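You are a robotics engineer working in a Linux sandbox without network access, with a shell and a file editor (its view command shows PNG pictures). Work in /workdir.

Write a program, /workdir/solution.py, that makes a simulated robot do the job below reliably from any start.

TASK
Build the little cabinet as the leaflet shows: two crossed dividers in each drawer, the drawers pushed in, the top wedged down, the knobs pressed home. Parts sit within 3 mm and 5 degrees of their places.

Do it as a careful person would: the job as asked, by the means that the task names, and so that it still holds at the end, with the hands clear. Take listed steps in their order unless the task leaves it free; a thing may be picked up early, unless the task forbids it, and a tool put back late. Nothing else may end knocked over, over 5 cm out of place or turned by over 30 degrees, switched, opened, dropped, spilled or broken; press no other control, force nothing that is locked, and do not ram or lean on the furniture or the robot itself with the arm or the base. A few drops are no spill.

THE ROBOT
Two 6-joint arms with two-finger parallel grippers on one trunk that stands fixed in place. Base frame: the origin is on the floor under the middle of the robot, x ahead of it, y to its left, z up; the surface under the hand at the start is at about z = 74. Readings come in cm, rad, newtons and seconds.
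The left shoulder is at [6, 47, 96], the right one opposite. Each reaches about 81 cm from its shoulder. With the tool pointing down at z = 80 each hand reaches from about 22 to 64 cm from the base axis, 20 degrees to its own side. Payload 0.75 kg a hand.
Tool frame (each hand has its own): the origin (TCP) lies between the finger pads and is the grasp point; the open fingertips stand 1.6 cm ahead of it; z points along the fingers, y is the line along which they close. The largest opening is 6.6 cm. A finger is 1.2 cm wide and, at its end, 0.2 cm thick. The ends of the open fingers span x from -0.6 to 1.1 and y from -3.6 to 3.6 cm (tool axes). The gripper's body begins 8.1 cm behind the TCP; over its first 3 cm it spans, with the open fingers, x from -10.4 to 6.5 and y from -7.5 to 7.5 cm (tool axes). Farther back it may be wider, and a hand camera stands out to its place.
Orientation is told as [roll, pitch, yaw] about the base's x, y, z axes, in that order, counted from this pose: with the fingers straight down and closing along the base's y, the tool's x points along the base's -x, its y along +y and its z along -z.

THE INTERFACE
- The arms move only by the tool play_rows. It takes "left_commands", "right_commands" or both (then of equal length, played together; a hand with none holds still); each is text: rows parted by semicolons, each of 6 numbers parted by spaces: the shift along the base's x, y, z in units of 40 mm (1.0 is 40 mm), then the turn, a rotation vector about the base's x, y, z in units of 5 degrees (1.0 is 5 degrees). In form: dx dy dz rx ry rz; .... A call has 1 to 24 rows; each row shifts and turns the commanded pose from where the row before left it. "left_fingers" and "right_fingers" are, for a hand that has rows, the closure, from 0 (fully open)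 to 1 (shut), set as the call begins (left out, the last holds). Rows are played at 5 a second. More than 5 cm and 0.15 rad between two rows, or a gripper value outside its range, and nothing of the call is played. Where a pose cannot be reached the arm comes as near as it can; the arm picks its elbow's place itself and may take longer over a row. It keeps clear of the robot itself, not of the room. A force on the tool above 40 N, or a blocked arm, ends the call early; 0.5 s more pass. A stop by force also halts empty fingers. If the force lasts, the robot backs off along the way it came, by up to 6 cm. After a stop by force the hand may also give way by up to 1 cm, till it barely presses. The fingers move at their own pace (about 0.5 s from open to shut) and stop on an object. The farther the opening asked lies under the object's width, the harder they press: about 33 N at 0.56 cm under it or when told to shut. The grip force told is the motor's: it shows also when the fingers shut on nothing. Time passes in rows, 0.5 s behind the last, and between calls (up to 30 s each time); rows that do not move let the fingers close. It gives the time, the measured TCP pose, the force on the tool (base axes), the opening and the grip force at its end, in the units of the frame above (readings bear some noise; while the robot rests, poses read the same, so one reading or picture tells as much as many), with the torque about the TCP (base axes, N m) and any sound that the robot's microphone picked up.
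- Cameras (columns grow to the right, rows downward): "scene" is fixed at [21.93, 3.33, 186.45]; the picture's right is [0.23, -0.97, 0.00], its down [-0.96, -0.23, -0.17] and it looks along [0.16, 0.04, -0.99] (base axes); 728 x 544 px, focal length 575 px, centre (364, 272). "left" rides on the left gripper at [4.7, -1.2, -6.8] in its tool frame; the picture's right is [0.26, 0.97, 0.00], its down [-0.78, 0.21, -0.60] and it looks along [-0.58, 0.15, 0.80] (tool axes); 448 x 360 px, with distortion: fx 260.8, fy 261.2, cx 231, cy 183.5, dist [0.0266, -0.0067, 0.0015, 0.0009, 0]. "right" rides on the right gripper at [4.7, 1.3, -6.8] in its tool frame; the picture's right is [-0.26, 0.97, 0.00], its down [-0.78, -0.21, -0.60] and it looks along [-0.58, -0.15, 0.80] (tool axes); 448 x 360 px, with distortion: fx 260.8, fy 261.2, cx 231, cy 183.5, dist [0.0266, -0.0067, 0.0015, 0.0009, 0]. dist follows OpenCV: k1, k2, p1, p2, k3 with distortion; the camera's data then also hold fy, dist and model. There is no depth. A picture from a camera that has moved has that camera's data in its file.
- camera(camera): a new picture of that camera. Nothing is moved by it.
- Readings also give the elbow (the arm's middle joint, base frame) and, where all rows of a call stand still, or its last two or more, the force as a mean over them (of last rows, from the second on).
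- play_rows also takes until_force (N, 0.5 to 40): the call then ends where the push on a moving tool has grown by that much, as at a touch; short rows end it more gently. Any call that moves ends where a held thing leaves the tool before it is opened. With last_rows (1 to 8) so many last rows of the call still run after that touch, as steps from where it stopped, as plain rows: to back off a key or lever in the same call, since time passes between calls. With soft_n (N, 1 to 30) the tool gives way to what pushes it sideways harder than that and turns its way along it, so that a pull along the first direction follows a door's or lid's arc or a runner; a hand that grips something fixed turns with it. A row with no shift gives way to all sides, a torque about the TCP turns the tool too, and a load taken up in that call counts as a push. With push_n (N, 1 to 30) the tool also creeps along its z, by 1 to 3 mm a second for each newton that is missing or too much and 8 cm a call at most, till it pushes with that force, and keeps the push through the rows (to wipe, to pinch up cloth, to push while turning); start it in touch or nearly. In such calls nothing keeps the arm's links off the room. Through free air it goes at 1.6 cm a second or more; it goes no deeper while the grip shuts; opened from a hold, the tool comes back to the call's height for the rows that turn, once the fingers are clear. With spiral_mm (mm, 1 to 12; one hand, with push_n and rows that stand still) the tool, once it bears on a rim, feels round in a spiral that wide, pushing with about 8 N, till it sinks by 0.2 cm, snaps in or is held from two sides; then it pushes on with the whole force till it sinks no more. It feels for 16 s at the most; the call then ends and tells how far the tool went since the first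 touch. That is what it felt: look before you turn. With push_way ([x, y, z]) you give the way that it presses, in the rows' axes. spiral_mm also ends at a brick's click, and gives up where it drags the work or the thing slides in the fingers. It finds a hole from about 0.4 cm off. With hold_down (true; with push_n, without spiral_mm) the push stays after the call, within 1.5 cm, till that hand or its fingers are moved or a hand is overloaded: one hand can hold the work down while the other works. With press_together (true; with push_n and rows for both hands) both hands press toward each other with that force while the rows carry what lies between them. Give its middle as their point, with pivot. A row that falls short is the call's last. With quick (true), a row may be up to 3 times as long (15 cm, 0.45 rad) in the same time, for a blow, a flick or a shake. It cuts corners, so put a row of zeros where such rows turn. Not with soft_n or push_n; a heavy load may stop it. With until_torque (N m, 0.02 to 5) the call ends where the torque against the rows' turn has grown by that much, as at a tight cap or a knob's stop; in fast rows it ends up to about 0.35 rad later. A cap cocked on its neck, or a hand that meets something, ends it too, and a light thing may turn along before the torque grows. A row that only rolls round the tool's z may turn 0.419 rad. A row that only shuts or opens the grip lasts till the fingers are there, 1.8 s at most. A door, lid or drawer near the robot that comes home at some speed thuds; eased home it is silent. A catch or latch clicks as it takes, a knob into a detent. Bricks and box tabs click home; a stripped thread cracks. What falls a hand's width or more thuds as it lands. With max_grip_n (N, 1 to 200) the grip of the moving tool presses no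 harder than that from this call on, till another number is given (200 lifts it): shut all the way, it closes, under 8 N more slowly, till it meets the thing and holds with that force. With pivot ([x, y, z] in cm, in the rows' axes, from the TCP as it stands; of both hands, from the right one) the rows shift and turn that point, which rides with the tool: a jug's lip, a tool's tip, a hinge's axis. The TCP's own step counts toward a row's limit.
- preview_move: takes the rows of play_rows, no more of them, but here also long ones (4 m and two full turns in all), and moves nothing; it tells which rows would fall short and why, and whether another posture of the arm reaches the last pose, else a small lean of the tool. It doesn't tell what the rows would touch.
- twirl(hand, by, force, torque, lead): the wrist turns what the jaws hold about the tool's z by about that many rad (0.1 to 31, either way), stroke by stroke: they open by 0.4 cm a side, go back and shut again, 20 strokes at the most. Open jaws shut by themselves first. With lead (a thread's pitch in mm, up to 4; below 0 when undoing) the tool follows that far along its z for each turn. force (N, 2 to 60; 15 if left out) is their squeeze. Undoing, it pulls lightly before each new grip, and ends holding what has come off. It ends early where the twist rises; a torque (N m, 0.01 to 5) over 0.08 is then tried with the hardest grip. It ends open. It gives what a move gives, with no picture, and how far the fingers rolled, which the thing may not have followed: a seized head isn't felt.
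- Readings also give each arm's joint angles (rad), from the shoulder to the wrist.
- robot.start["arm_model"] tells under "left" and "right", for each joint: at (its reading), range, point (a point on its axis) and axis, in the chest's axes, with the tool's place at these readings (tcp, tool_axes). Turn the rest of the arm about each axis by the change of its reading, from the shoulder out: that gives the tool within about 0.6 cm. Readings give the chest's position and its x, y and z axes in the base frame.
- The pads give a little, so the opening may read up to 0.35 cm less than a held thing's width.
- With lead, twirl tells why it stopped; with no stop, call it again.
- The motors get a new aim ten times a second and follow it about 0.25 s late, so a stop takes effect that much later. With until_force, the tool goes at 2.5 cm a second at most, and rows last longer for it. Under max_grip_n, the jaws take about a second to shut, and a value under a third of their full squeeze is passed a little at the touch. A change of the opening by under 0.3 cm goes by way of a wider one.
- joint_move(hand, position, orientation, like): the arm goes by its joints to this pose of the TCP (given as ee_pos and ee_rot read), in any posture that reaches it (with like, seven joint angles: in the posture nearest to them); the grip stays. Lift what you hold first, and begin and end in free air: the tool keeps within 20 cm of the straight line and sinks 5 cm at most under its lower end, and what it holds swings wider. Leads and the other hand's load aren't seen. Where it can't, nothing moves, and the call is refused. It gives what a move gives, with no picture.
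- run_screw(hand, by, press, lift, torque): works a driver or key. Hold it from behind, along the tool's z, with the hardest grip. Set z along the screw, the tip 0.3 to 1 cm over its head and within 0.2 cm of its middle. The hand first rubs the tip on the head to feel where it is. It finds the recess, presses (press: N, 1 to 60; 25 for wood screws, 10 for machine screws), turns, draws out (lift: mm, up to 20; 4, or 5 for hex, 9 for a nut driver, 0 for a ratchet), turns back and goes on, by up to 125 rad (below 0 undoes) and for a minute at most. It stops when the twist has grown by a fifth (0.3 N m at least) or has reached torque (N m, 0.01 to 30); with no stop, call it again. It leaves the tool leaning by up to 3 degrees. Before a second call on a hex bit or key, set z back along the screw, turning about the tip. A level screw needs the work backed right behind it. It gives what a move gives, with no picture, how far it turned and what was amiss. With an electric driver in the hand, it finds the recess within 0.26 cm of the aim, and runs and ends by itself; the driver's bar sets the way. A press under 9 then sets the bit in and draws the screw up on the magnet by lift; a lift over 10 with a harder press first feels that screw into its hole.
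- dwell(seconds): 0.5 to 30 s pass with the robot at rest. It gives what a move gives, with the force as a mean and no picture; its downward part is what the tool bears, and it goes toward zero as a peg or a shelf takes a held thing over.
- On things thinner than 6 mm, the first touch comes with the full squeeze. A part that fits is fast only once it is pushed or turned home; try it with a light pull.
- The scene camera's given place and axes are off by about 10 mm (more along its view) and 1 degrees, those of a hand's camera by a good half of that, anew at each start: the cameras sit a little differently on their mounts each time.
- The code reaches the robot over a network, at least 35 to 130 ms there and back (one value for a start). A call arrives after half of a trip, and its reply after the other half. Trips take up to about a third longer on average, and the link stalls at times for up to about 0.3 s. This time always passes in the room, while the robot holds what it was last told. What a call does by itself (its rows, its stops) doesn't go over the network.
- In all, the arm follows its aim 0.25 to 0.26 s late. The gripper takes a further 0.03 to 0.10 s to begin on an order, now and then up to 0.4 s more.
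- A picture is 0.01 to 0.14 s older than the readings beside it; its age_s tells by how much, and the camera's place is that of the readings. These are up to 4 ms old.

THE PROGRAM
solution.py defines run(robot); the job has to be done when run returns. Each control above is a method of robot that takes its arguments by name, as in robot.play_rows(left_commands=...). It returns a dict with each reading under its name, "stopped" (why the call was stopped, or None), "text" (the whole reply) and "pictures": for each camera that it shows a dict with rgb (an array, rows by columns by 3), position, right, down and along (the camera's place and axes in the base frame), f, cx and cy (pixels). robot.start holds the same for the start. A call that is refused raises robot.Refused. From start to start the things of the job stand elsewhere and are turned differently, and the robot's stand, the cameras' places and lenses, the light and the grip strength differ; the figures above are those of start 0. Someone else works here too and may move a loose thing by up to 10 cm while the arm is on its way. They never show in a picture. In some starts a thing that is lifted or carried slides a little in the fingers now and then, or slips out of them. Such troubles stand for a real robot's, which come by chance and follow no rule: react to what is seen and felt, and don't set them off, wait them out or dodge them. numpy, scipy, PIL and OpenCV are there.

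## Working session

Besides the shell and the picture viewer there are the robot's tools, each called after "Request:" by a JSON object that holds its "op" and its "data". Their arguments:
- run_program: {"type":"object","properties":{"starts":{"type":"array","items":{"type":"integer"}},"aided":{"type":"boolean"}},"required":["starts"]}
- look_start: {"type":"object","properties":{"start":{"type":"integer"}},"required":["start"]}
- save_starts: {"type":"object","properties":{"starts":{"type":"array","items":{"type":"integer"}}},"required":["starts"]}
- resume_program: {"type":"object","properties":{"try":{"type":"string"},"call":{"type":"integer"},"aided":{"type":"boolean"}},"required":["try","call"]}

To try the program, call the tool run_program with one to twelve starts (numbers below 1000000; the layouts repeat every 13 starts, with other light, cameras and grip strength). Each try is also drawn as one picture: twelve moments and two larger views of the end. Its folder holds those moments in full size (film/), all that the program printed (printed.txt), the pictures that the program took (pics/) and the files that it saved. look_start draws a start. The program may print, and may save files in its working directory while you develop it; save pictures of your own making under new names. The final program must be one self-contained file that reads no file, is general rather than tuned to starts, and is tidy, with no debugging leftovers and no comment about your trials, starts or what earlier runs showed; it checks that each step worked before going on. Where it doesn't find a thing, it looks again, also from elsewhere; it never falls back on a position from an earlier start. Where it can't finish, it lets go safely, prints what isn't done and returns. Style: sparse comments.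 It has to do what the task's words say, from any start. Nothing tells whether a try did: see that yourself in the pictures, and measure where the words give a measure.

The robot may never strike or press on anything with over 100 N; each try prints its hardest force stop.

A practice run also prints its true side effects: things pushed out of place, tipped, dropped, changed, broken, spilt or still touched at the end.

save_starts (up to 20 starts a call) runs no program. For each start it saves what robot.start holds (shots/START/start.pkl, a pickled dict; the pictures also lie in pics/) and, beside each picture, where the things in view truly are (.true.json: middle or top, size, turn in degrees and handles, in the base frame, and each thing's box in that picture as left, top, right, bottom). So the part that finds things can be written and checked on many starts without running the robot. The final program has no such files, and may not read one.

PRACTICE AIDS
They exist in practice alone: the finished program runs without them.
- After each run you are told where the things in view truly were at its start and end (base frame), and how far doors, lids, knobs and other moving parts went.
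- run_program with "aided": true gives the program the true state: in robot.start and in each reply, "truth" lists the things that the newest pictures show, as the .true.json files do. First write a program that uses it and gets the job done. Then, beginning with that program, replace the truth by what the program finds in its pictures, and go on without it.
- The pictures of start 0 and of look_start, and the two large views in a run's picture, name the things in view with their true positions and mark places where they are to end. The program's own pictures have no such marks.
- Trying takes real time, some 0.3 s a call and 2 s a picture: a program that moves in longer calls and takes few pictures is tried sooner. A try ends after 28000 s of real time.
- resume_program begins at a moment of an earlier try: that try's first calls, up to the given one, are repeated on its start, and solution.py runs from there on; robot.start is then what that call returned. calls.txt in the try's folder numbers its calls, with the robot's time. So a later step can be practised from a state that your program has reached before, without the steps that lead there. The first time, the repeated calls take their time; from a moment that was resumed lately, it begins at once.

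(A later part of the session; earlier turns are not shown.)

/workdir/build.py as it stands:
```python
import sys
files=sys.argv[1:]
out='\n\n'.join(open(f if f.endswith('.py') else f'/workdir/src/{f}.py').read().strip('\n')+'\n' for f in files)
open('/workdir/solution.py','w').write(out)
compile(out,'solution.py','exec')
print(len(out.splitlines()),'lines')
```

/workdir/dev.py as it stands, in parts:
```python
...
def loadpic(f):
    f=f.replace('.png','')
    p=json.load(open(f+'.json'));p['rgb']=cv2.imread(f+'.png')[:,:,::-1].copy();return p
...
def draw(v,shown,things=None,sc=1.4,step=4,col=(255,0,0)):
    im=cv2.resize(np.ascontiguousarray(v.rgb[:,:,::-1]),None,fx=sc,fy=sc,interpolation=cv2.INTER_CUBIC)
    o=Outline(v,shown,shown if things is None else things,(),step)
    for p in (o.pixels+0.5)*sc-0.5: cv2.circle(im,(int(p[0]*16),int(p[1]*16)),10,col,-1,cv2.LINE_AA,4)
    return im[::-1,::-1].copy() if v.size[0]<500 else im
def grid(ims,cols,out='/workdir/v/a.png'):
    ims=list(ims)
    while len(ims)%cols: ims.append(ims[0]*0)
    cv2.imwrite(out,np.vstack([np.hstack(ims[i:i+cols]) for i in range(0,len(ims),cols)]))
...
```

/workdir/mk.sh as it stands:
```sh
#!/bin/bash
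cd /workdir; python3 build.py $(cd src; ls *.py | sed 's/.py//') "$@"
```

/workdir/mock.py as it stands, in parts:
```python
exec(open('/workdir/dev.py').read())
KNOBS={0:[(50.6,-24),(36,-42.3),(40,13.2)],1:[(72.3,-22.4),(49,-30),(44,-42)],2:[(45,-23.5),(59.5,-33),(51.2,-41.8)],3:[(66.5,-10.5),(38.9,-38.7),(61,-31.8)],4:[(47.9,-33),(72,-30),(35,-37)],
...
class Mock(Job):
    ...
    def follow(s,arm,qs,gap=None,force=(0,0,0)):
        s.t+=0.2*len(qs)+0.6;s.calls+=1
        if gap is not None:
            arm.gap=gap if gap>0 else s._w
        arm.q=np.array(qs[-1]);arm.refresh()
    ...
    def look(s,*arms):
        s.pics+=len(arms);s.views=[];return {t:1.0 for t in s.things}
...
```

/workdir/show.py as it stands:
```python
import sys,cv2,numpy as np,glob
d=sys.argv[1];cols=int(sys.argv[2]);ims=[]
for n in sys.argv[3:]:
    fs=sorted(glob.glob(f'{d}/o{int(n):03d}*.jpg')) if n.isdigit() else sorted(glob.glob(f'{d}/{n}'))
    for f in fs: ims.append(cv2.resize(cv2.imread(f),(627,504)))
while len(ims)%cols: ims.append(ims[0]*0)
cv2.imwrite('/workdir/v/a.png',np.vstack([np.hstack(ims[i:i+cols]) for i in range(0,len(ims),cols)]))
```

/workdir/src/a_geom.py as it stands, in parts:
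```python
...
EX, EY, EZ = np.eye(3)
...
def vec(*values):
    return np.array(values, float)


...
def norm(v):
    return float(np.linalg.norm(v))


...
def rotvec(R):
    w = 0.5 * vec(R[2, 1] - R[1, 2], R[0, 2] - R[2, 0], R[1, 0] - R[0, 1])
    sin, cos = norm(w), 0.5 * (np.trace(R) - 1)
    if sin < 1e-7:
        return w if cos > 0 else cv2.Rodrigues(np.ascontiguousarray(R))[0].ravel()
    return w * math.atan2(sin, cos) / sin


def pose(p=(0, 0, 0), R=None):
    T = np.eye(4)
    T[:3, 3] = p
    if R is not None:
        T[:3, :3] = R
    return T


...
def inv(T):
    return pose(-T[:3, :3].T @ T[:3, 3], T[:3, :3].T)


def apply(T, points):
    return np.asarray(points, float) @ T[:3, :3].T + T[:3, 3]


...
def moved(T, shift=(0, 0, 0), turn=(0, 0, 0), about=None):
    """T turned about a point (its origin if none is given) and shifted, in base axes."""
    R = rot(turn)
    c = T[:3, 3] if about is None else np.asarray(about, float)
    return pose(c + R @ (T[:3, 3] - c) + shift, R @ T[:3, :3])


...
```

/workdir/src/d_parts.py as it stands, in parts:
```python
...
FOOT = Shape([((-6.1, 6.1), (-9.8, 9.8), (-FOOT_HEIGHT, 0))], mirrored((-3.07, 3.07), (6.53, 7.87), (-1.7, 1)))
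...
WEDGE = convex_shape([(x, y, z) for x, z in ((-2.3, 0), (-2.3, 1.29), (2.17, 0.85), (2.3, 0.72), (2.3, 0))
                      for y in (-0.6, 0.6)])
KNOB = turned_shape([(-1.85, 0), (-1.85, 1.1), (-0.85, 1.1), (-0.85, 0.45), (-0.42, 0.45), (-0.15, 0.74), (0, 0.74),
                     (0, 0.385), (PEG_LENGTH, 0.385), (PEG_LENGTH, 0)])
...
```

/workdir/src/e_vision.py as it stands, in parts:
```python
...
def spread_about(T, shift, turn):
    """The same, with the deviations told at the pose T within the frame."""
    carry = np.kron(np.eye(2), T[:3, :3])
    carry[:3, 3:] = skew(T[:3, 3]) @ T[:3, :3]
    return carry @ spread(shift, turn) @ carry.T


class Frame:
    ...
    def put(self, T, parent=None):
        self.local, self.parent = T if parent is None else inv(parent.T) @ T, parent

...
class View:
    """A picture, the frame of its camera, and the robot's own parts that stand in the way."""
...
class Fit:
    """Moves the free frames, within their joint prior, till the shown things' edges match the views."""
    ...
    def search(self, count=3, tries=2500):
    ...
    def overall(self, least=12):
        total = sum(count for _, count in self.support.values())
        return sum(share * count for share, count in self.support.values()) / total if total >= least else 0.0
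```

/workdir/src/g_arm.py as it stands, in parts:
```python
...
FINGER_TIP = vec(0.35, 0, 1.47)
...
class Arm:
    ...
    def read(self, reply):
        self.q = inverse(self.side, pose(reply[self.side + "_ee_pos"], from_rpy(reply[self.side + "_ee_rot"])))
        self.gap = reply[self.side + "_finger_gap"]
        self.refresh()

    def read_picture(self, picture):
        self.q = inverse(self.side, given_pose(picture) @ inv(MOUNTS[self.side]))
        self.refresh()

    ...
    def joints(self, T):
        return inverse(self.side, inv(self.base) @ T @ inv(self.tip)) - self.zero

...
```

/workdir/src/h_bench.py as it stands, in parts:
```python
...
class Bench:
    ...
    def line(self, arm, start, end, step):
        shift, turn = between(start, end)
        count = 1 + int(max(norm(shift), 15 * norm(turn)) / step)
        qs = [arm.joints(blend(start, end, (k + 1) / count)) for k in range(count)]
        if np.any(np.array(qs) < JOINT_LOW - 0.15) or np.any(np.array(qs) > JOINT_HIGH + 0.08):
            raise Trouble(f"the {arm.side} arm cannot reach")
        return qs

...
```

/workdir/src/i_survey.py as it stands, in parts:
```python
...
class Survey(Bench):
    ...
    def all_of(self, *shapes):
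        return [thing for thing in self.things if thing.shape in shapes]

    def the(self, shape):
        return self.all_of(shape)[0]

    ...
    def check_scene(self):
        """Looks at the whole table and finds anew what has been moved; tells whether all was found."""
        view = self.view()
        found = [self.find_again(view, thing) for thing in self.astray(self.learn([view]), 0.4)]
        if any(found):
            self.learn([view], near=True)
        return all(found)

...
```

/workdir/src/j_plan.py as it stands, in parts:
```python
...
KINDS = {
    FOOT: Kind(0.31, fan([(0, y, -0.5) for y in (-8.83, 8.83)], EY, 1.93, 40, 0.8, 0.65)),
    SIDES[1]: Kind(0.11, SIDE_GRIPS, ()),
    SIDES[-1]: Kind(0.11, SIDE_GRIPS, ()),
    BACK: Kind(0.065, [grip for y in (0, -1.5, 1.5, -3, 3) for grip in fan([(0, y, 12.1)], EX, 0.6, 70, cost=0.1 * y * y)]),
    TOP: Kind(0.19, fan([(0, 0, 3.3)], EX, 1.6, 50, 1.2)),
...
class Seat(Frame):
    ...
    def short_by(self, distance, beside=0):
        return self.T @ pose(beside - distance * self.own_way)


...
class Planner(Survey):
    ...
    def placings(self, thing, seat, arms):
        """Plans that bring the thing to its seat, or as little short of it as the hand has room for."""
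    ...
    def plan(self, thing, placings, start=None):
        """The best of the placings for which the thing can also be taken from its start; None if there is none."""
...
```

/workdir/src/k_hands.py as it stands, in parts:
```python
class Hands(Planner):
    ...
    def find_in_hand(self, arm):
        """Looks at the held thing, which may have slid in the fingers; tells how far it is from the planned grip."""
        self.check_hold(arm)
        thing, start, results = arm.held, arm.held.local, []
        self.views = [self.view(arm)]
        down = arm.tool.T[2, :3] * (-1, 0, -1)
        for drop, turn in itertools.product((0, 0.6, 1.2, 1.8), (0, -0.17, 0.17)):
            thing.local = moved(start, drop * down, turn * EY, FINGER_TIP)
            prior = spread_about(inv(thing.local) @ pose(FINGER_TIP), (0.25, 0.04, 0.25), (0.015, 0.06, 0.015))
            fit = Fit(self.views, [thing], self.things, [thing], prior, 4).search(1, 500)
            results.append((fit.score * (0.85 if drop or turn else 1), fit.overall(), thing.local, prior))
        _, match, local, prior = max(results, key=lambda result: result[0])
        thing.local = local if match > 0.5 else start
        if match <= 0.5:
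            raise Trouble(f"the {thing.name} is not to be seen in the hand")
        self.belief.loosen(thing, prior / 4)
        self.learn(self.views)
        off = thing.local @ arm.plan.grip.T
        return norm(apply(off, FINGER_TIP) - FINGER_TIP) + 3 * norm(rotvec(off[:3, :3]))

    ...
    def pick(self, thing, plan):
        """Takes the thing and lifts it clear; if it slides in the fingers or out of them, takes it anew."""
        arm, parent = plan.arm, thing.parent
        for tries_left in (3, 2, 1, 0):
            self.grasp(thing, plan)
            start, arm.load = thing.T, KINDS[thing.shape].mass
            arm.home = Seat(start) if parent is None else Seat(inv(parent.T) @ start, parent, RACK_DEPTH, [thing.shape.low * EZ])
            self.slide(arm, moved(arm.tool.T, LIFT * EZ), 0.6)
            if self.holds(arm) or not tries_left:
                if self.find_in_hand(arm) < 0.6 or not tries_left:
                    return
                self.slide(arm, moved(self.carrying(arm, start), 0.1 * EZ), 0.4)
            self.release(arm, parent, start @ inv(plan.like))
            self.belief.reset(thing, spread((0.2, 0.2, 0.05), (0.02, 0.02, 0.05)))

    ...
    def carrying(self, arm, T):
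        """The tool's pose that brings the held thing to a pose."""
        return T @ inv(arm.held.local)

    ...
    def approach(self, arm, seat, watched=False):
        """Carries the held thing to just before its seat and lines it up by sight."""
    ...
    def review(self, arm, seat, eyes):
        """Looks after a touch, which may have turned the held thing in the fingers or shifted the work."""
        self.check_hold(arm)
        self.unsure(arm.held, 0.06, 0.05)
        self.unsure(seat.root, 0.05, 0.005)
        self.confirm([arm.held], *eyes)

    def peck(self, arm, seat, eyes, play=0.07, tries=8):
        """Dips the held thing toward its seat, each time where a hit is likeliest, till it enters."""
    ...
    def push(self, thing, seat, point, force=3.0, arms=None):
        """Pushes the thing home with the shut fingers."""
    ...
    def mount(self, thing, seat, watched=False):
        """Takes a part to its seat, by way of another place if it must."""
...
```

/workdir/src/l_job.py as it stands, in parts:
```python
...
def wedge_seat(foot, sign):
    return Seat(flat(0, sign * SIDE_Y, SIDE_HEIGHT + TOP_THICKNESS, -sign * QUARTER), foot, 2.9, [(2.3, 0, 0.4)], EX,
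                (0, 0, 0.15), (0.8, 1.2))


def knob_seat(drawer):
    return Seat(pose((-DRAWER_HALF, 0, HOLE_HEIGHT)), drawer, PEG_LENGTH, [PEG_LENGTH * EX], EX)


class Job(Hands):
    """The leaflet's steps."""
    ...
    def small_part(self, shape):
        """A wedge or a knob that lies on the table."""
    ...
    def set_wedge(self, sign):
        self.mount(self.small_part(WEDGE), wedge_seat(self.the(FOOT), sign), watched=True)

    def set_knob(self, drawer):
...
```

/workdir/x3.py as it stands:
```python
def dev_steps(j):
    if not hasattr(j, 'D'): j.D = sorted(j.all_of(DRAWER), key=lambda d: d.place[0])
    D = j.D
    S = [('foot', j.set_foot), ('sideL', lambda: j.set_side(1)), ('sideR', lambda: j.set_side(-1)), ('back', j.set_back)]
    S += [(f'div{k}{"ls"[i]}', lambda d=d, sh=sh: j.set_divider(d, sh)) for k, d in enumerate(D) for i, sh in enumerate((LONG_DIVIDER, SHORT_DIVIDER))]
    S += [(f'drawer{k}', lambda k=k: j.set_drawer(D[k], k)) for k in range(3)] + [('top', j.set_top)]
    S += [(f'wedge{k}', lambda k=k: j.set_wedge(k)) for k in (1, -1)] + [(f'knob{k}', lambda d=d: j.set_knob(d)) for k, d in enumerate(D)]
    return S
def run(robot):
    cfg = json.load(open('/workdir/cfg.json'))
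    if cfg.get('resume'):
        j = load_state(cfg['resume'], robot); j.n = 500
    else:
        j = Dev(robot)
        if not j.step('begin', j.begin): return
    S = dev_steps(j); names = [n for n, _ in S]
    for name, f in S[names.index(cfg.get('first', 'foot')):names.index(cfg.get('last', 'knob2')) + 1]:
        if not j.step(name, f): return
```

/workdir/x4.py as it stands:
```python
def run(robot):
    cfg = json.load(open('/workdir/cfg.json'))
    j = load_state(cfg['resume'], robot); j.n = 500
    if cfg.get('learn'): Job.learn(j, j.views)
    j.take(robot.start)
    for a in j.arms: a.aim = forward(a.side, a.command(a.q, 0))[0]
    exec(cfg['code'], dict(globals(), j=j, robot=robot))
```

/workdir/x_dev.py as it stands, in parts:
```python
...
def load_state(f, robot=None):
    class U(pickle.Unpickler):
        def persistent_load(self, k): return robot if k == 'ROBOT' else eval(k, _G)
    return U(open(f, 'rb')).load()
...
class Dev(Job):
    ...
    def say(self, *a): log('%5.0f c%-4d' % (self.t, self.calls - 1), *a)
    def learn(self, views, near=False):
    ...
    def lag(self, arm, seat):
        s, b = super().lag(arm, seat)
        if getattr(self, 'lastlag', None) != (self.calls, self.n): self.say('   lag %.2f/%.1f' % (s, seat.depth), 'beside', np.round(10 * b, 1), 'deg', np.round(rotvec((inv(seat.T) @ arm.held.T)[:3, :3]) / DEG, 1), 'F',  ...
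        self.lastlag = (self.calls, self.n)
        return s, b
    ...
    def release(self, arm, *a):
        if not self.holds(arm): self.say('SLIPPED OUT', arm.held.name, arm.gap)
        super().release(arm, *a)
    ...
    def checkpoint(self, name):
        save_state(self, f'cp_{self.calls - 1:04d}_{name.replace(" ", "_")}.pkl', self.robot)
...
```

View /workdir/v/a.png

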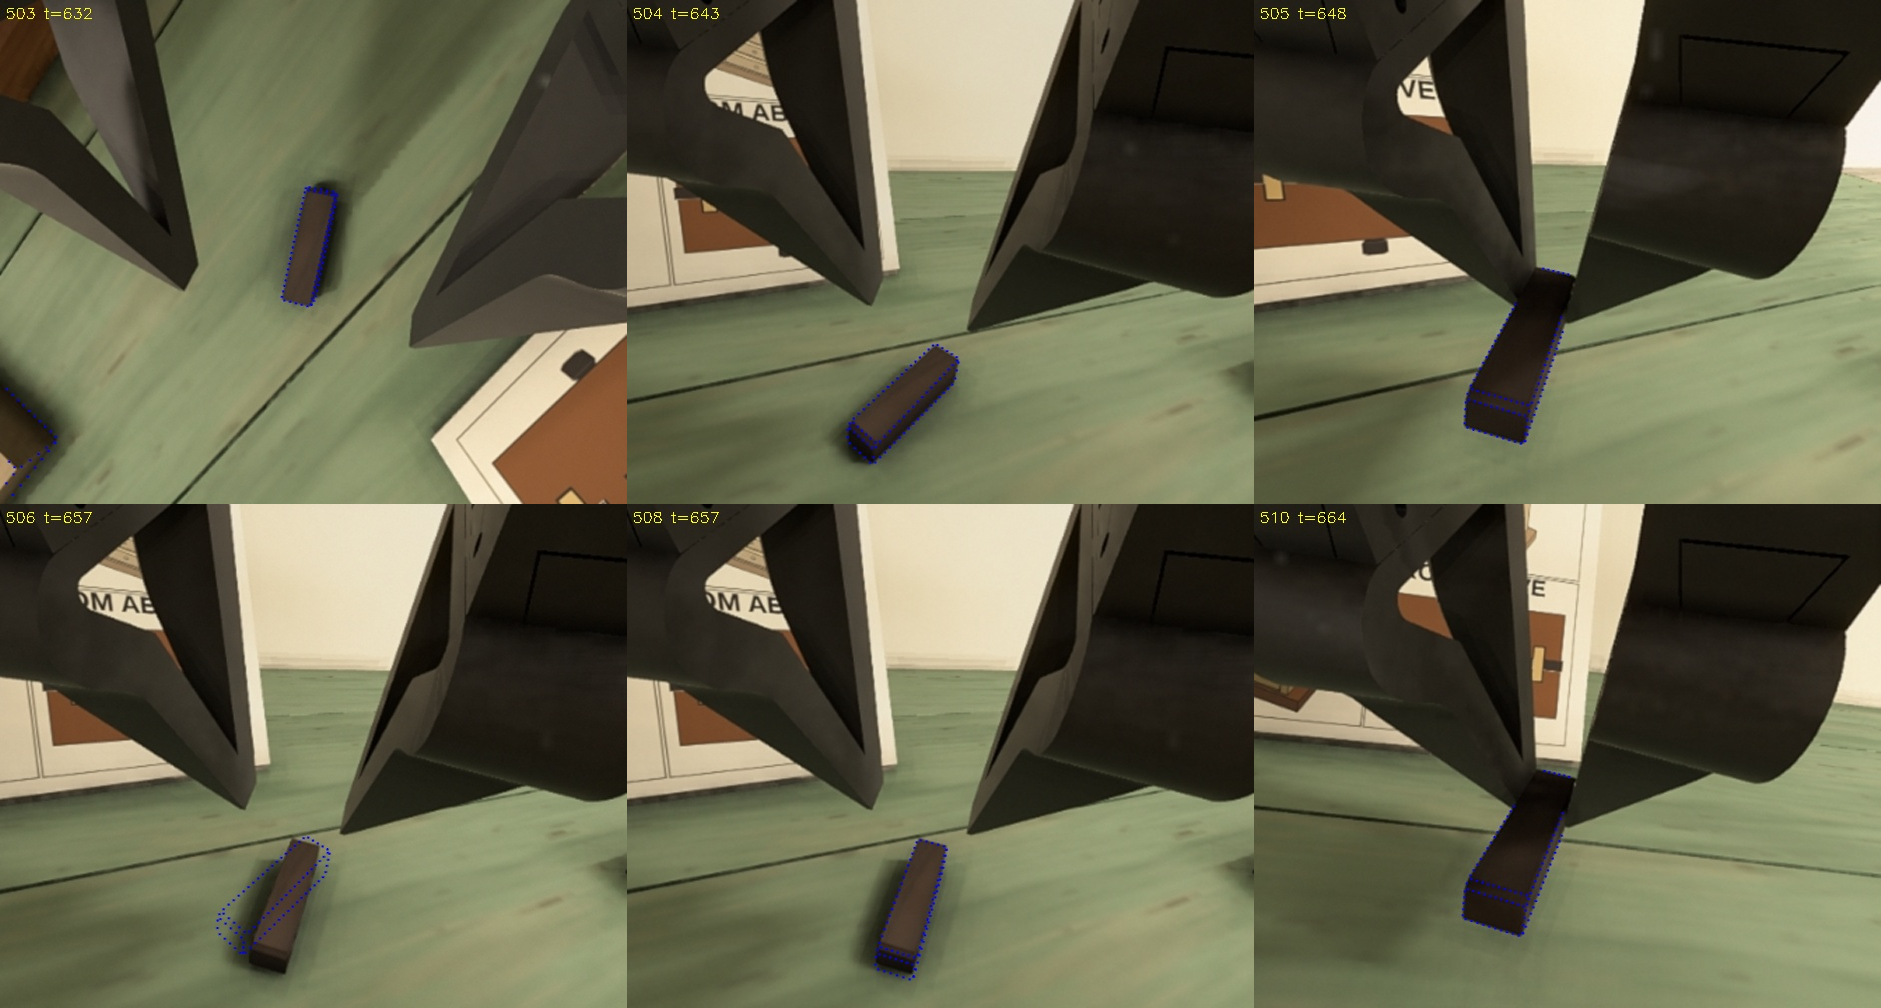

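```bash
cd /workdir && python3 - <<'E'
import re
p='src/k_hands.py';s=open(p).read()
s=s.replace("""            self.release(arm, parent, start @ inv(plan.like))
""","""            self.release(arm, parent, start)
            plan.like = np.eye(4)
""")
s=s.replace("return norm(apply(off, FINGER_TIP) - FINGER_TIP) + 3 * norm(rotvec(off[:3, :3]))","return max(norm(apply(off, FINGER_TIP) - FINGER_TIP), 4 * norm(rotvec(off[:3, :3])))")
open(p,'w').write(s)
p='src/l_job.py';s=open(p).read()
s=s.replace("""        self.mount(self.small_part(WEDGE), wedge_seat(self.the(FOOT), sign), watched=True)
""","""        wedge, seat = self.small_part(WEDGE), wedge_seat(self.the(FOOT), sign)
        self.mount(wedge, seat, watched=True)
        self.push(wedge, seat, vec(-2.3, 0, 0.65))
""")
open(p,'w').write(s)
E
./mk.sh x_dev.py x3.py
```

```text
2181 lines
```

Request:
{"op": "resume_program", "data": {"try": "017_start2", "call": 408, "aided": true}}

```text
start 2: the program ran to its end; ended at 748 s after 76 calls; force stops 0; side effects: cb wedge0 is still touched; picture: runs/020_start2/film.png
truly, at the start (base frame, cm): cabinet foot middle [45.1, 6.9, 75.1], turned -82.0 degrees; cabinet side middle [51.3, -7.9, 83.7], turned -90.0 degrees; cabinet side middle [51.3, -14.1, 83.7], turned -90.0 degrees; cabinet back middle [51.3, -19.7, 81.0], turned 0.0 degrees; cabinet top middle [34.2, -15.9, 76.0], turned -87.0 degrees; tusk wedge middle [62.3, -24.1, 74.6], turned 17.0 degrees; tusk wedge middle [62.6, 10.8, 74.6], turned -61.0 degrees; drawer box middle [31.8, 26.3, 75.8], turned -81.0 degrees; long divider middle [30.6, 44.0, 76.1], turned -90.0 degrees; short divider middle [35.0, 44.0, 76.1], turned -90.0 degrees; drawer box middle [44.8, 25.9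, 75.8], turned -86.0 degrees; long divider middle [39.6, 44.0, 76.1], turned -90.0 degrees; short divider middle [44.0, 44.0, 76.1], turned -90.0 degrees; drawer box middle [60.5, 27.6, 75.8], turned -91.0 degrees; long divider middle [48.6, 44.0, 76.1], turned -90.0 degrees; drawer knob middle [51.2, -41.8, 75.5], turned -105.0 degrees
truly, at the end (base frame, cm): cabinet foot middle [42.3, 6.8, 75.1], turned -91.0 degrees; cabinet side middle [42.5, 13.6, 83.7], turned -91.0 degrees; cabinet side middle [42.2, -0.1, 83.7], turned -91.0 degrees; cabinet top middle [42.3, 6.8, 91.2], turned -91.0 degrees; tusk wedge middle [62.4, -24.1, 77.0], turned 17.0 degrees; tusk wedge middle [42.4, 14.1, 91.1], turned 86.0 degrees; drawer box middle [41.9, 6.8, 78.0], turned -91.0 degrees; drawer box middle [41.9, 6.8, 82.6], turned -91.0 degrees; drawer box middle [41.8, 6.7, 87.2], turned -91.0 degrees; drawer knob middle [51.2, -41.8, 75.5], turned -105.0 degrees; drawer knob middle [58.7, -33.0, 75.5], turned 81.0 degrees; drawer knob middle [44.1, -23.2, 75.5], turned -163.0 degrees
wedge1 94; (the wedge is not to be seen in the hand) (no wedge is to be seen) (the wedge is not to be seen in the hand) (no wedge is to be seen) (the wedge is not to be seen in the hand) wedge-1 CRASH
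```

```bash
cd /workdir && cut -c1-220 runs/020_start2/log.txt | head -90
```

```text
  620 c408  ===== wedge1
  620 c409   look 501S 0.1s 
  633 c412   look 502L 0.0s 
  633 c412   look 503L 0.0s 
  633 c412  GRASP wedge left cost 7.66 lean 27 short 1.2 tip [-1.5   0.    0.47] z [-0.45  0.   -0.89] x [ 0.89  0.   -0.45]
  643 c415   look 504L 0.1s 
  647 c417    closed gap 1.08 grip 30.9
  649 c419   look 505L 0.1s wedge 0.78(0.7)
  649 c419     in hand SLID mm [ 5.04  0.26 -3.71] deg [-0.73  5.56 -0.2 ] gap 1.08 wedge TRUE-bel mm [-2  1  1]* z [77.5, 79.2]/[77.4 78.7] tilt 5
  656 c423  GRASP wedge left cost 7.66 lean 27 short 1.2 tip [-1.5   0.    0.47] z [-0.45  0.   -0.89] x [ 0.89  0.   -0.45]
  657 c425   look 506L 0.2s wedge 0.72(0.6)
  661 c427    closed gap 1.09 grip 31.4
  662 c429   look 507L 0.1s 
  662 c429     in hand mm [-0.45  0.29  0.14] deg [-0.14 -1.13  0.06] gap 1.19 wedge TRUE-bel mm [-3  1  0]* z [76.7, 78.2]/[76.7 78.1] tilt 1
  672 c432   look 508L 0.1s wedge 0.82(0.5)
  672 c432     in hand mm [-0.57  0.35  0.53] deg [ 0.18 -1.84  0.22] gap 1.08 wedge TRUE-bel mm [3 4 1]* z [90.4, 91.8]/[90.3 91.7] tilt 0
  675 c434   look 509L 0.2s 
  684 c437   look 510R 0.2s wedge 0.19(0.2)
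  684 c437   look 511R 0.3s wedge 0.73(2.6)
  687 c442   look 512LR 0.5s foot 0.32(0.0) left_sid 0.44(0.0) wedge 0.81(0.9)
  687 c442     lag 2.60/2.9 beside [0.  2.1 0.5] deg [-0.5  0.4  0.8] F [-5.1  5.8  0.5] TRUE-bel mm [1 0 0] z [90.4, 91.8]/[90.4 91.8] tilt 0
  694 c449   look 513LR 0.5s 
  694 c449     lag 2.29/2.9 beside [0.  0.3 2.1] deg [-0.2 -0.8  0.3] F [-4.1  3.7 -0.7] TRUE-bel mm [1 1 0] z [90.5, 91.8]/[90.5 91.8] tilt 0
  696 c450     lag 1.15/2.9 beside [0.  0.1 0.9] deg [-0.1 -0.1  0.2] F [-4.4  5.  -0.2] 
  699 c454   look 514L 0.2s 
  706 c457   look 515L 0.1s wedge 0.78(0.8)
  714 c464   look 516L 0.2s wedge 0.64(0.8)
  714 c464  ===== wedge-1
  714 c465   look 517S 0.1s 
  724 c468   look 518R 0.1s 
  724 c468   look 519R 0.0s 
  724 c468  GRASP wedge right cost 7.37 lean 27 short 0.8 tip [0.   0.   0.47] z [ 0.   -0.45 -0.89] x [ 0.   -0.89  0.45]
  730 c470   look 520R 0.1s wedge 0.73(0.6)
  734 c472    closed gap 4.58 grip 30.6
  736 c474  RECOVER False the wedge is not to be seen in the hand [0.0, 4.58]
  744 c477   look 521S 0.2s wedge 0.41(0.1)
  744 c478   look 522S 0.1s wedge 0.42(0.1)
  744 c478  RECOVER True no wedge is to be seen [0.0, 4.58]
  746 c480  RECOVER False the wedge is not to be seen in the hand [0.0, 4.58]
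  746 c481   look 523S 0.1s 
  746 c482   look 524S 0.1s wedge 0.49(0.0)
  746 c482  RECOVER True no wedge is to be seen [0.0, 4.58]
  748 c484  RECOVER False the wedge is not to be seen in the hand [0.0, 4.58]
Traceback (most recent call last):
  File "solution.py", line 2152, in step
    r = f(*a) if name == 'begin' else self.attempt(f, *a); print(name, '%.0f' % (self.t - t), end='; '); self.checkpoint(name); return True
                                      ~~~~~~~~~~~~^^^^^^^
  File "solution.py", line 1923, in attempt
    self.recover(count % 2 == 0)
    ~~~~~~~~~~~~^^^^^^^^^^^^^^^^
  File "solution.py", line 2144, in recover
    if self.nrec > self.maxrec: raise RuntimeError('too many')
                                ^^^^^^^^^^^^^^^^^^^^^^^^^^^^^^
RuntimeError: too many
```

```bash
cd /workdir && python3 show.py runs/020_start2 3 512 515 516 520 && ls runs/020_start2/pics | tail -5
```

```text
529_scene.png
530_scene.json
530_scene.png
532_right.json
532_right.png
```

View /workdir/v/a.png

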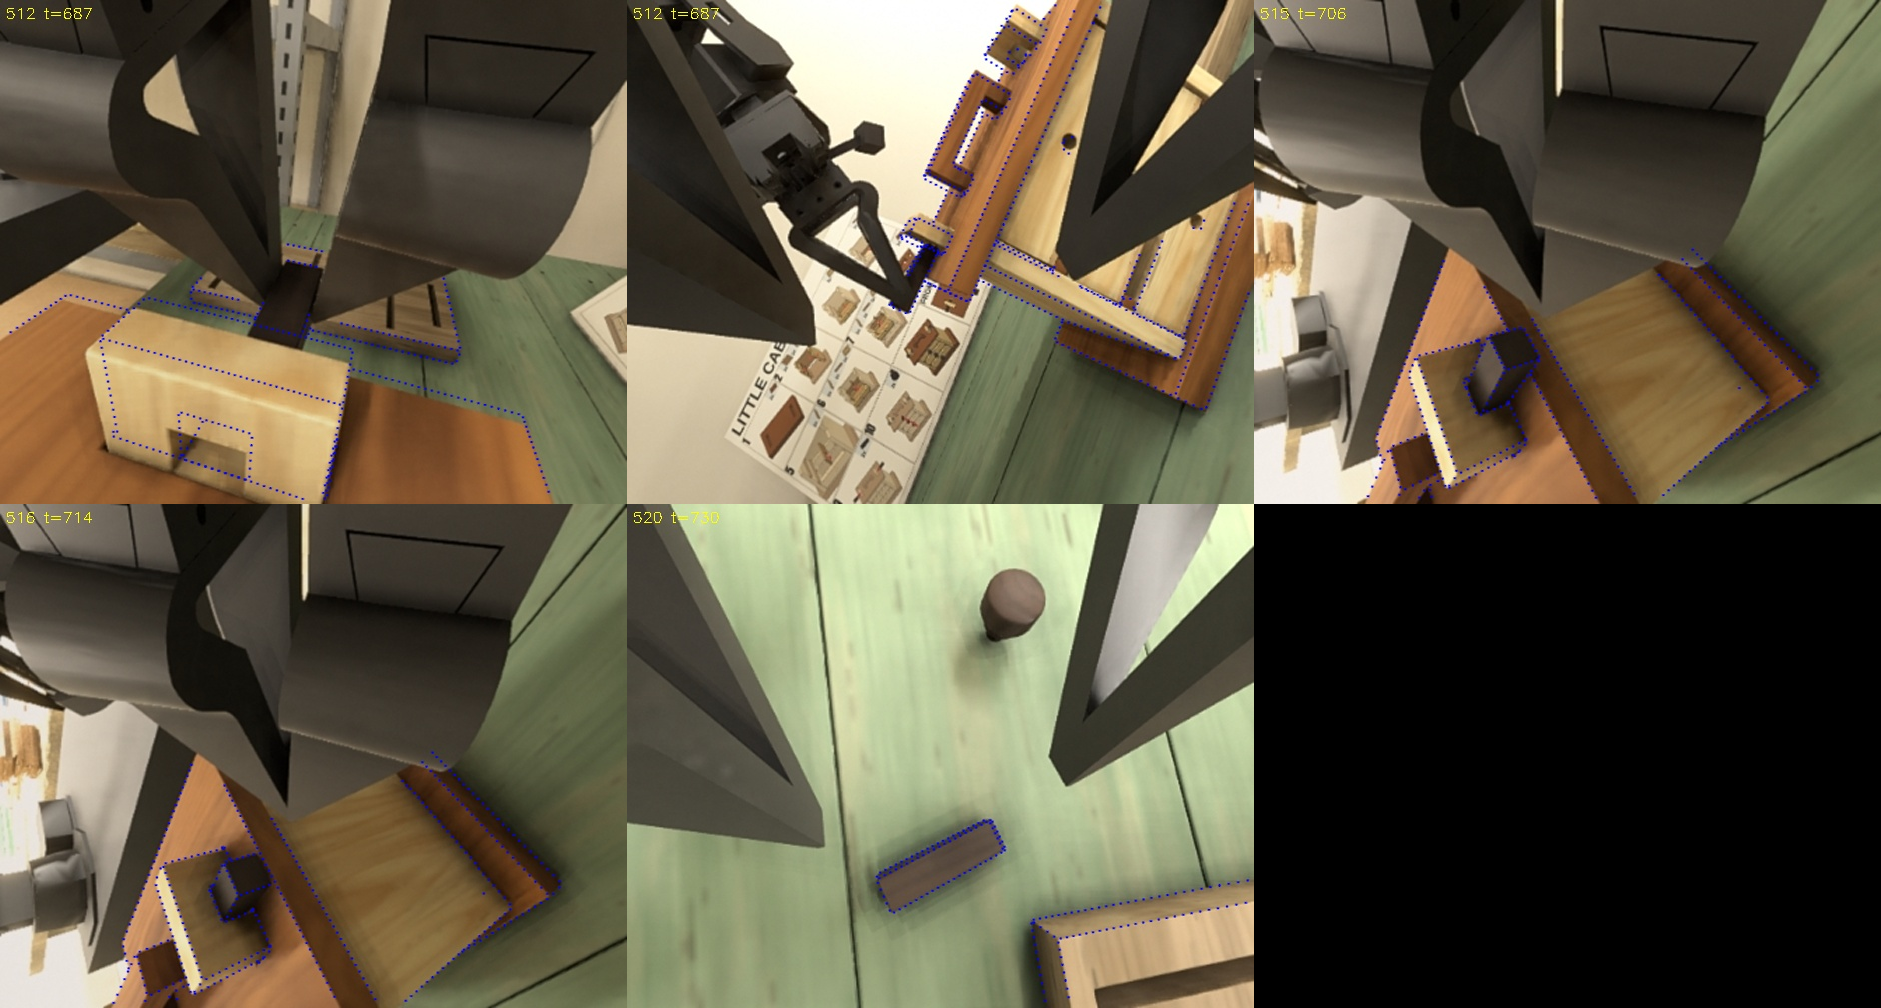

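```bash
cd /workdir && ls runs/020_start2/pics | grep png | tail -12 | tr '\n' ' '; python3 - <<'E'
import cv2,numpy as np,glob
fs=sorted(glob.glob('/workdir/runs/020_start2/pics/*right.png'))[-3:]
cv2.imwrite('/workdir/v/a.png',np.hstack([cv2.resize(cv2.imread(f)[::-1,::-1],None,fx=1.2,fy=1.2) for f in fs]))
E
python3 - <<'E'
import json,glob
f=sorted(glob.glob('/workdir/shots/2/pics/*.true.json'))
print(json.load(open(f[0])).keys())
for t in json.load(open(f[-1]))['things'][:20]: print({k:v for k,v in t.items() if k!='box'})
E
```

```text
505_left.png 512_left.png 513_scene.png 516_right.png 518_right.png 522_right.png 525_scene.png 526_scene.png 528_right.png 529_scene.png 530_scene.png 532_right.png dict_keys(['time_s', 'things'])
{'name': 'cabinet foot', 'centre': [45.1, 6.9, 75.1], 'size': [19.6, 12.2, 2.2], 'yaw': -82.0, 'tilt': 0, 'foot_top_z': [74.0, 76.2]}
{'name': 'cabinet side', 'centre': [51.3, -7.9, 83.7], 'size': [1.9, 11.2, 18.1], 'yaw': -90.0, 'tilt': 0, 'foot_top_z': [74.7, 92.8]}
{'name': 'cabinet side', 'centre': [51.3, -14.1, 83.7], 'size': [1.9, 11.2, 18.1], 'yaw': -90.0, 'tilt': 0, 'foot_top_z': [74.7, 92.8]}
{'name': 'cabinet back', 'centre': [51.3, -19.7, 81.0], 'size': [14.0, 0.6, 12.9], 'yaw': 0.0, 'tilt': 2, 'foot_top_z': [74.5, 87.4]}
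{'name': 'cabinet top', 'centre': [34.2, -15.9, 76.0], 'size': [19.6, 12.2, 4.0], 'yaw': -87.0, 'tilt': 0, 'foot_top_z': [74.0, 78.0]}
{'name': 'tusk wedge', 'centre': [62.3, -24.1, 74.6], 'size': [4.6, 1.2, 1.3], 'yaw': 17.0, 'tilt': 0, 'foot_top_z': [74.0, 75.3]}
{'name': 'tusk wedge', 'centre': [62.6, 10.8, 74.6], 'size': [4.6, 1.2, 1.3], 'yaw': -61.0, 'tilt': 0, 'foot_top_z': [74.0, 75.3]}
{'name': 'drawer box', 'centre': [31.8, 26.3, 75.8], 'size': [13.0, 3.6, 9.7], 'yaw': -81.0, 'tilt': 90, 'foot_top_z': [74.0, 77.6]}
{'name': 'long divider', 'centre': [30.6, 44.0, 76.1], 'size': [11.7, 0.6, 3.0], 'yaw': -90.0, 'tilt': 0, 'foot_top_z': [74.6, 77.6]}
{'name': 'short divider', 'centre': [35.0, 44.0, 76.1], 'size': [7.7, 0.6, 3.0], 'yaw': -90.0, 'tilt': 0, 'foot_top_z': [74.6, 77.6]}
{'name': 'drawer box', 'centre': [44.8, 25.9, 75.8], 'size': [13.0, 3.6, 9.7], 'yaw': -86.0, 'tilt': 90, 'foot_top_z': [74.0, 77.6]}
{'name': 'long divider', 'centre': [39.6, 44.0, 76.1], 'size': [11.7, 0.6, 3.0], 'yaw': -90.0, 'tilt': 0, 'foot_top_z': [74.6, 77.6]}
{'name': 'short divider', 'centre': [44.0, 44.0, 76.1], 'size': [7.7, 0.6, 3.0], 'yaw': -90.0, 'tilt': 0, 'foot_top_z': [74.6, 77.6]}
{'name': 'drawer box', 'centre': [60.5, 27.6, 75.8], 'size': [13.0, 3.6, 9.7], 'yaw': -91.0, 'tilt': 90, 'foot_top_z': [74.0, 77.6]}
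{'name': 'long divider', 'centre': [48.6, 44.0, 76.1], 'size': [11.7, 0.6, 3.0], 'yaw': -90.0, 'tilt': 0, 'foot_top_z': [74.6, 77.6]}
{'name': 'drawer knob', 'centre': [51.2, -41.8, 75.5], 'size': [2.2, 2.2, 3.0], 'yaw': -105.0, 'tilt': 0, 'foot_top_z': [74.0, 77.0]}
```

View /workdir/v/a.png

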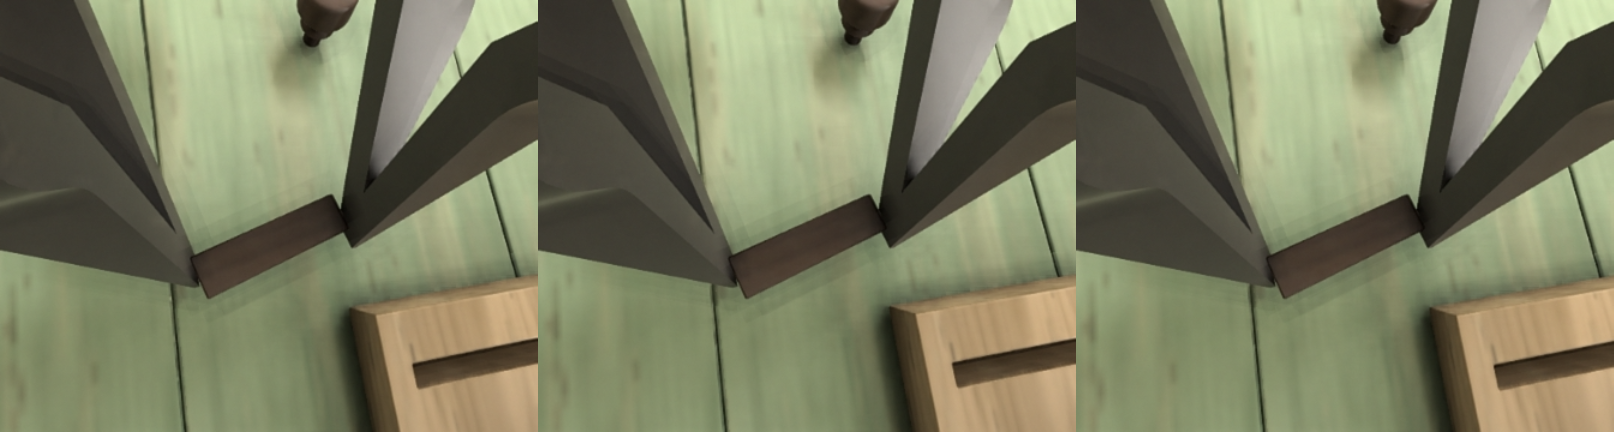

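```bash
cd /workdir && ls runs/020_start2/cp_* && cat > cfg.json <<'E'
{"resume":"/workdir/runs/020_start2/cp_0464_wedge1.pkl","code":"exec(open('/workdir/e1.py').read())"}
E
cat > e1.py <<'E'
def go(j):
    j.check_scene()
    k=j.small_part(KNOB); seat=knob_seat(j.D[0])
    plan=j.plan(k,j.placings(k,seat,j.arms)); arm=plan.arm
    j.pick(k,plan)
    j.checkpoint('knobheld')
    eyes=j.approach(arm,seat,True)
    j.checkpoint('knobhover')
    j.peck(arm,seat,eyes)
    j.checkpoint('knobin')
    for F in (0,2,4,6,8):
        T=j.carrying(arm,seat.short_by(-0.05))
        j.follow(arm,j.line(arm,arm.tool.T,T,0.3)+[arm.joints(T)]*3,force=seat.way*F)
        j.review(arm,seat,eyes); j.lag(arm,seat)
        j.say('F',F,[(t['name'],t['centre'],t['tilt']) for t in j.truth if t['name'] in('drawer knob','cabinet foot') and abs(t['centre'][1]-7)<5])
    j.release(arm,seat.parent,seat.T)
    j.look(arm)
try: go(j)
except Exception: print(traceback.format_exc()[-600:])
E
./mk.sh x_dev.py x4.py
cat > t18.py <<'E'
exec(open('/workdir/dev.py').read())
j=load_state('runs/020_start2/k520.pkl');Job.learn(j,j.views)
arm=j.right;w=[t for t in j.all_of(WEDGE) if t.parent is None][0]
g=[g for g in KINDS[WEDGE].grips if g.width==4.6 and abs(g.T[1,2]+0.45)<0.02 and g.T[1,0]<0][0]
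p=loadpic('runs/020_start2/pics/522_right.png');arm.gap=4.58;arm.read_picture(p)
w.put(arm.tool.T@inv(g.T),arm.tool);v=View(p,arm.camera,arm.fingers)
ims=[draw(v,[w],j.things)]
for turn in (0,0.3):
    w.local=moved(inv(g.T),turn=turn*EY,about=FINGER_TIP)
    f=Fit([v],[w],j.things,[w],spread_about(inv(w.local)@pose(FINGER_TIP),(0.25,0.04,0.25),(0.015,0.06,0.015)),4).search(1,500)
    print(f.score,f.overall(),f.support);ims.append(draw(v,[w],j.things))
grid([i[150:400,150:480] for i in ims],3)
E
python3 t18.py
```

```text
runs/020_start2/cp_0464_wedge1.pkl
2170 lines
-4.439538872156248 0.2039140702347197 {<__main__.Frame object at 0x7f7c0a4ec980>: (0.2039140702347197, 71)}
-11.385507228416323 0.1395877626521021 {<__main__.Frame object at 0x7f7c0a4ec980>: (0.1395877626521021, 103)}
```

View /workdir/v/a.png

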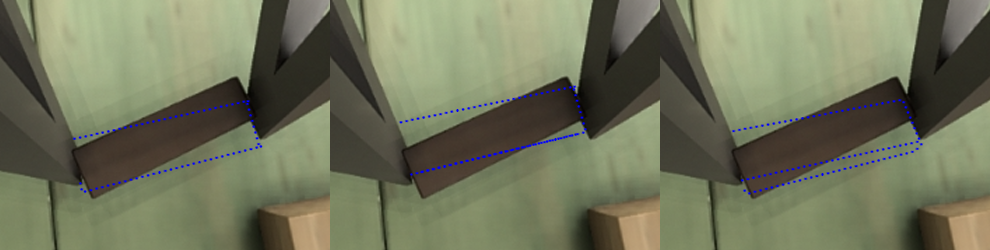

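Request:
{"op": "resume_program", "data": {"try": "020_start2", "call": 464, "aided": true}}

```text
start 2: the program ran to its end; ended at 845 s after 93 calls; force stops 0; side effects: cb knob1 is still touched; picture: runs/021_start2/film.png
truly, at the start (base frame, cm): cabinet foot middle [45.1, 6.9, 75.1], turned -82.0 degrees; cabinet side middle [51.3, -7.9, 83.7], turned -90.0 degrees; cabinet side middle [51.3, -14.1, 83.7], turned -90.0 degrees; cabinet back middle [51.3, -19.7, 81.0], turned 0.0 degrees; cabinet top middle [34.2, -15.9, 76.0], turned -87.0 degrees; tusk wedge middle [62.3, -24.1, 74.6], turned 17.0 degrees; tusk wedge middle [62.6, 10.8, 74.6], turned -61.0 degrees; drawer box middle [31.8, 26.3, 75.8], turned -81.0 degrees; long divider middle [30.6, 44.0, 76.1], turned -90.0 degrees; short divider middle [35.0, 44.0, 76.1], turned -90.0 degrees; drawer box middle [44.8, 25.9, 75.8], turned -86.0 degrees; long divider middle [39.6, 44.0, 76.1], turned -90.0 degrees; short divider middle [44.0, 44.0, 76.1], turned -90.0 degrees; drawer box middle [60.5, 27.6, 75.8], turned -91.0 degrees; long divider middle [48.6, 44.0, 76.1], turned -90.0 degrees; drawer knob middle [51.2, -41.8, 75.5], turned -105.0 degrees
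truly, at the end (base frame, cm): cabinet foot middle [42.3, 6.8, 75.1], turned -91.0 degrees; cabinet side middle [42.5, 13.6, 83.7], turned -91.0 degrees; cabinet side middle [42.2, 0.0, 83.7], turned -91.0 degrees; cabinet back middle [47.0, 6.7, 82.6], turned 89.0 degrees; cabinet top middle [42.3, 6.8, 91.2], turned -91.0 degrees; tusk wedge middle [62.3, -24.1, 74.6], turned 17.0 degrees; tusk wedge middle [42.5, 14.2, 91.0], turned 86.0 degrees; drawer box middle [41.8, 6.9, 78.0], turned -91.0 degrees; drawer box middle [41.9, 6.8, 82.6], turned -91.0 degrees; drawer box middle [41.8, 6.8, 87.2], turned -91.0 degrees; drawer knob middle [51.2, -41.8, 75.5], turned -105.0 degrees; drawer knob middle [35.1, 7.0, 78.2], turned -91.0 degrees; drawer knob middle [44.1, -23.2, 75.5], turned -163.0 degrees
Traceback (most recent call last):
  File "<string>", line 18, in <module>
  File "<string>", line 9, in go
  File "solution.py", line 1794, in peck
    raise Trouble(f"the {arm.held.name} does not enter")
<run_path>.Trouble: the knob does not enter
```

```bash
cd /workdir && cut -c1-200 runs/021_start2/log.txt | head -50; python3 show.py runs/021_start2 3 505 506 508 509 511
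```

```text
  714 c466   look 501S 0.1s 
  721 c469   look 502R 0.0s 
  721 c469   look 503R 0.0s 
  721 c469  GRASP knob right cost 1.58 lean 35 short 0.0 tip [-0.9   0.08 -0.3 ] z [ 0.82  0.15 -0.55] x [-0.57  0.21 -0.79]
  735 c472   look 504R 0.1s knob 0.93(1.0)
  736 c474   look 505R 0.0s 
  737 c476   look 506R 0.0s 
  744 c482    closed gap 2.05 grip 31.2
  746 c484   look 507R 0.1s 
  746 c484     in hand SLID mm [ 3.41  0.08 -7.19] deg [0.16 0.69 0.08] gap 2.05 knob TRUE-bel mm [-1  2  0]* z [76.0, 79.0]/[76.  78.8] tilt 1
  752 c488  GRASP knob right cost 1.58 lean 35 short 0.0 tip [-0.9   0.08 -0.3 ] z [ 0.82  0.15 -0.55] x [-0.57  0.21 -0.79]
  753 c490   look 508R 0.1s knob 0.94(0.5)
  759 c495    closed gap 2.05 grip 30.8
  761 c497   look 509R 0.1s 
  761 c497     in hand SLID mm [ 2.07 -0.04 -4.52] deg [0.03 0.3  0.04] gap 2.05 knob TRUE-bel mm [-2  1 -2]* z [76.4, 79.4]/[76.3 79.1] tilt 0
  795 c503   look 510R 0.2s drawer 0.91(0.6) drawer 0.78(0.7) drawer 0.91(0.7) foot 0.71(0.6) left_sid 0.73(0.6) right_si 0.49(0.5) knob 0.94(0.5)
  795 c503     in hand SLID mm [ 2.06 -0.07 -4.49] deg [0.06 0.3  0.06] gap 2.05 knob TRUE-bel mm [ 2 -1  0]* z [76.6, 79.1]/[76.8 79. ] tilt 90
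  797 c505   look 511R 0.1s right_si 0.44(0.1)
  803 c507   look 512L 0.1s 
  807 c513   look 513LR 0.5s knob 0.81(1.0)
  807 c513     lag 0.70/0.9 beside [0.  1.  0.1] deg [-0.2 -2.4 -0.6] F [-5.1 -7.9  3.4] TRUE-bel mm [-2  0  1] z [76.7, 79.4]/[76.9 79.1] tilt 94
  813 c520   look 514LR 0.5s knob 0.83(0.8)
  813 c520     lag 0.70/0.9 beside [ 0.   1.3 -0.1] deg [-0.2 -1.7 -0. ] F [-4.6 -7.2  3.8] TRUE-bel mm [-2 -1  1] z [76.7, 79.4]/[76.9 79.1] tilt 94
  819 c527   look 515LR 0.2s 
  819 c527     lag 0.72/0.9 beside [0.  1.3 0.2] deg [-0.1 -1.3 -0.1] F [-5.1 -8.7  4.8] TRUE-bel mm [-2 -1  0] z [76.8, 79.4]/[77.  79.2] tilt 93
  825 c534   look 516LR 0.5s 
  825 c534     lag 0.71/0.9 beside [0.  0.6 0. ] deg [-0.  -1.  -0.2] F [-3.7 -7.2  3.6] TRUE-bel mm [-2  1  0] z [76.8, 79.4]/[77.  79.2] tilt 93
  829 c539   look 517LR 0.6s 
  829 c539     lag 0.71/0.9 beside [0.  1.  0.2] deg [ 0.1 -0.4  0.3] F [-5.  -7.7  2.7] TRUE-bel mm [-2 -1  0] z [76.9, 79.4]/[77.  79.2] tilt 92
  833 c544   look 518LR 0.6s 
  833 c544     lag 0.84/0.9 beside [ 0.   3.  -0.9] deg [ 0.1 -0.5  0.2] F [-2.6 -5.6  1.8] TRUE-bel mm [-2  0  0] z [76.8, 79.3]/[76.9 79.1] tilt 92
  838 c550   look 519LR 0.5s 
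  838 c550     lag 0.70/0.9 beside [0.  1.2 0. ] deg [-0.1 -0.6  0.2] F [-4.6 -7.4  4.2] TRUE-bel mm [-2 -1  0] z [76.8, 79.4]/[77.  79.2] tilt 92
  844 c557   look 520LR 0.3s 
  844 c557     lag 0.71/0.9 beside [0.  1.  0.3] deg [-0.1 -1.6 -0.3] F [-3.8 -7.4  4.7] TRUE-bel mm [-2 -1  0] z [76.8, 79.4]/[77.  79.2] tilt 93
```

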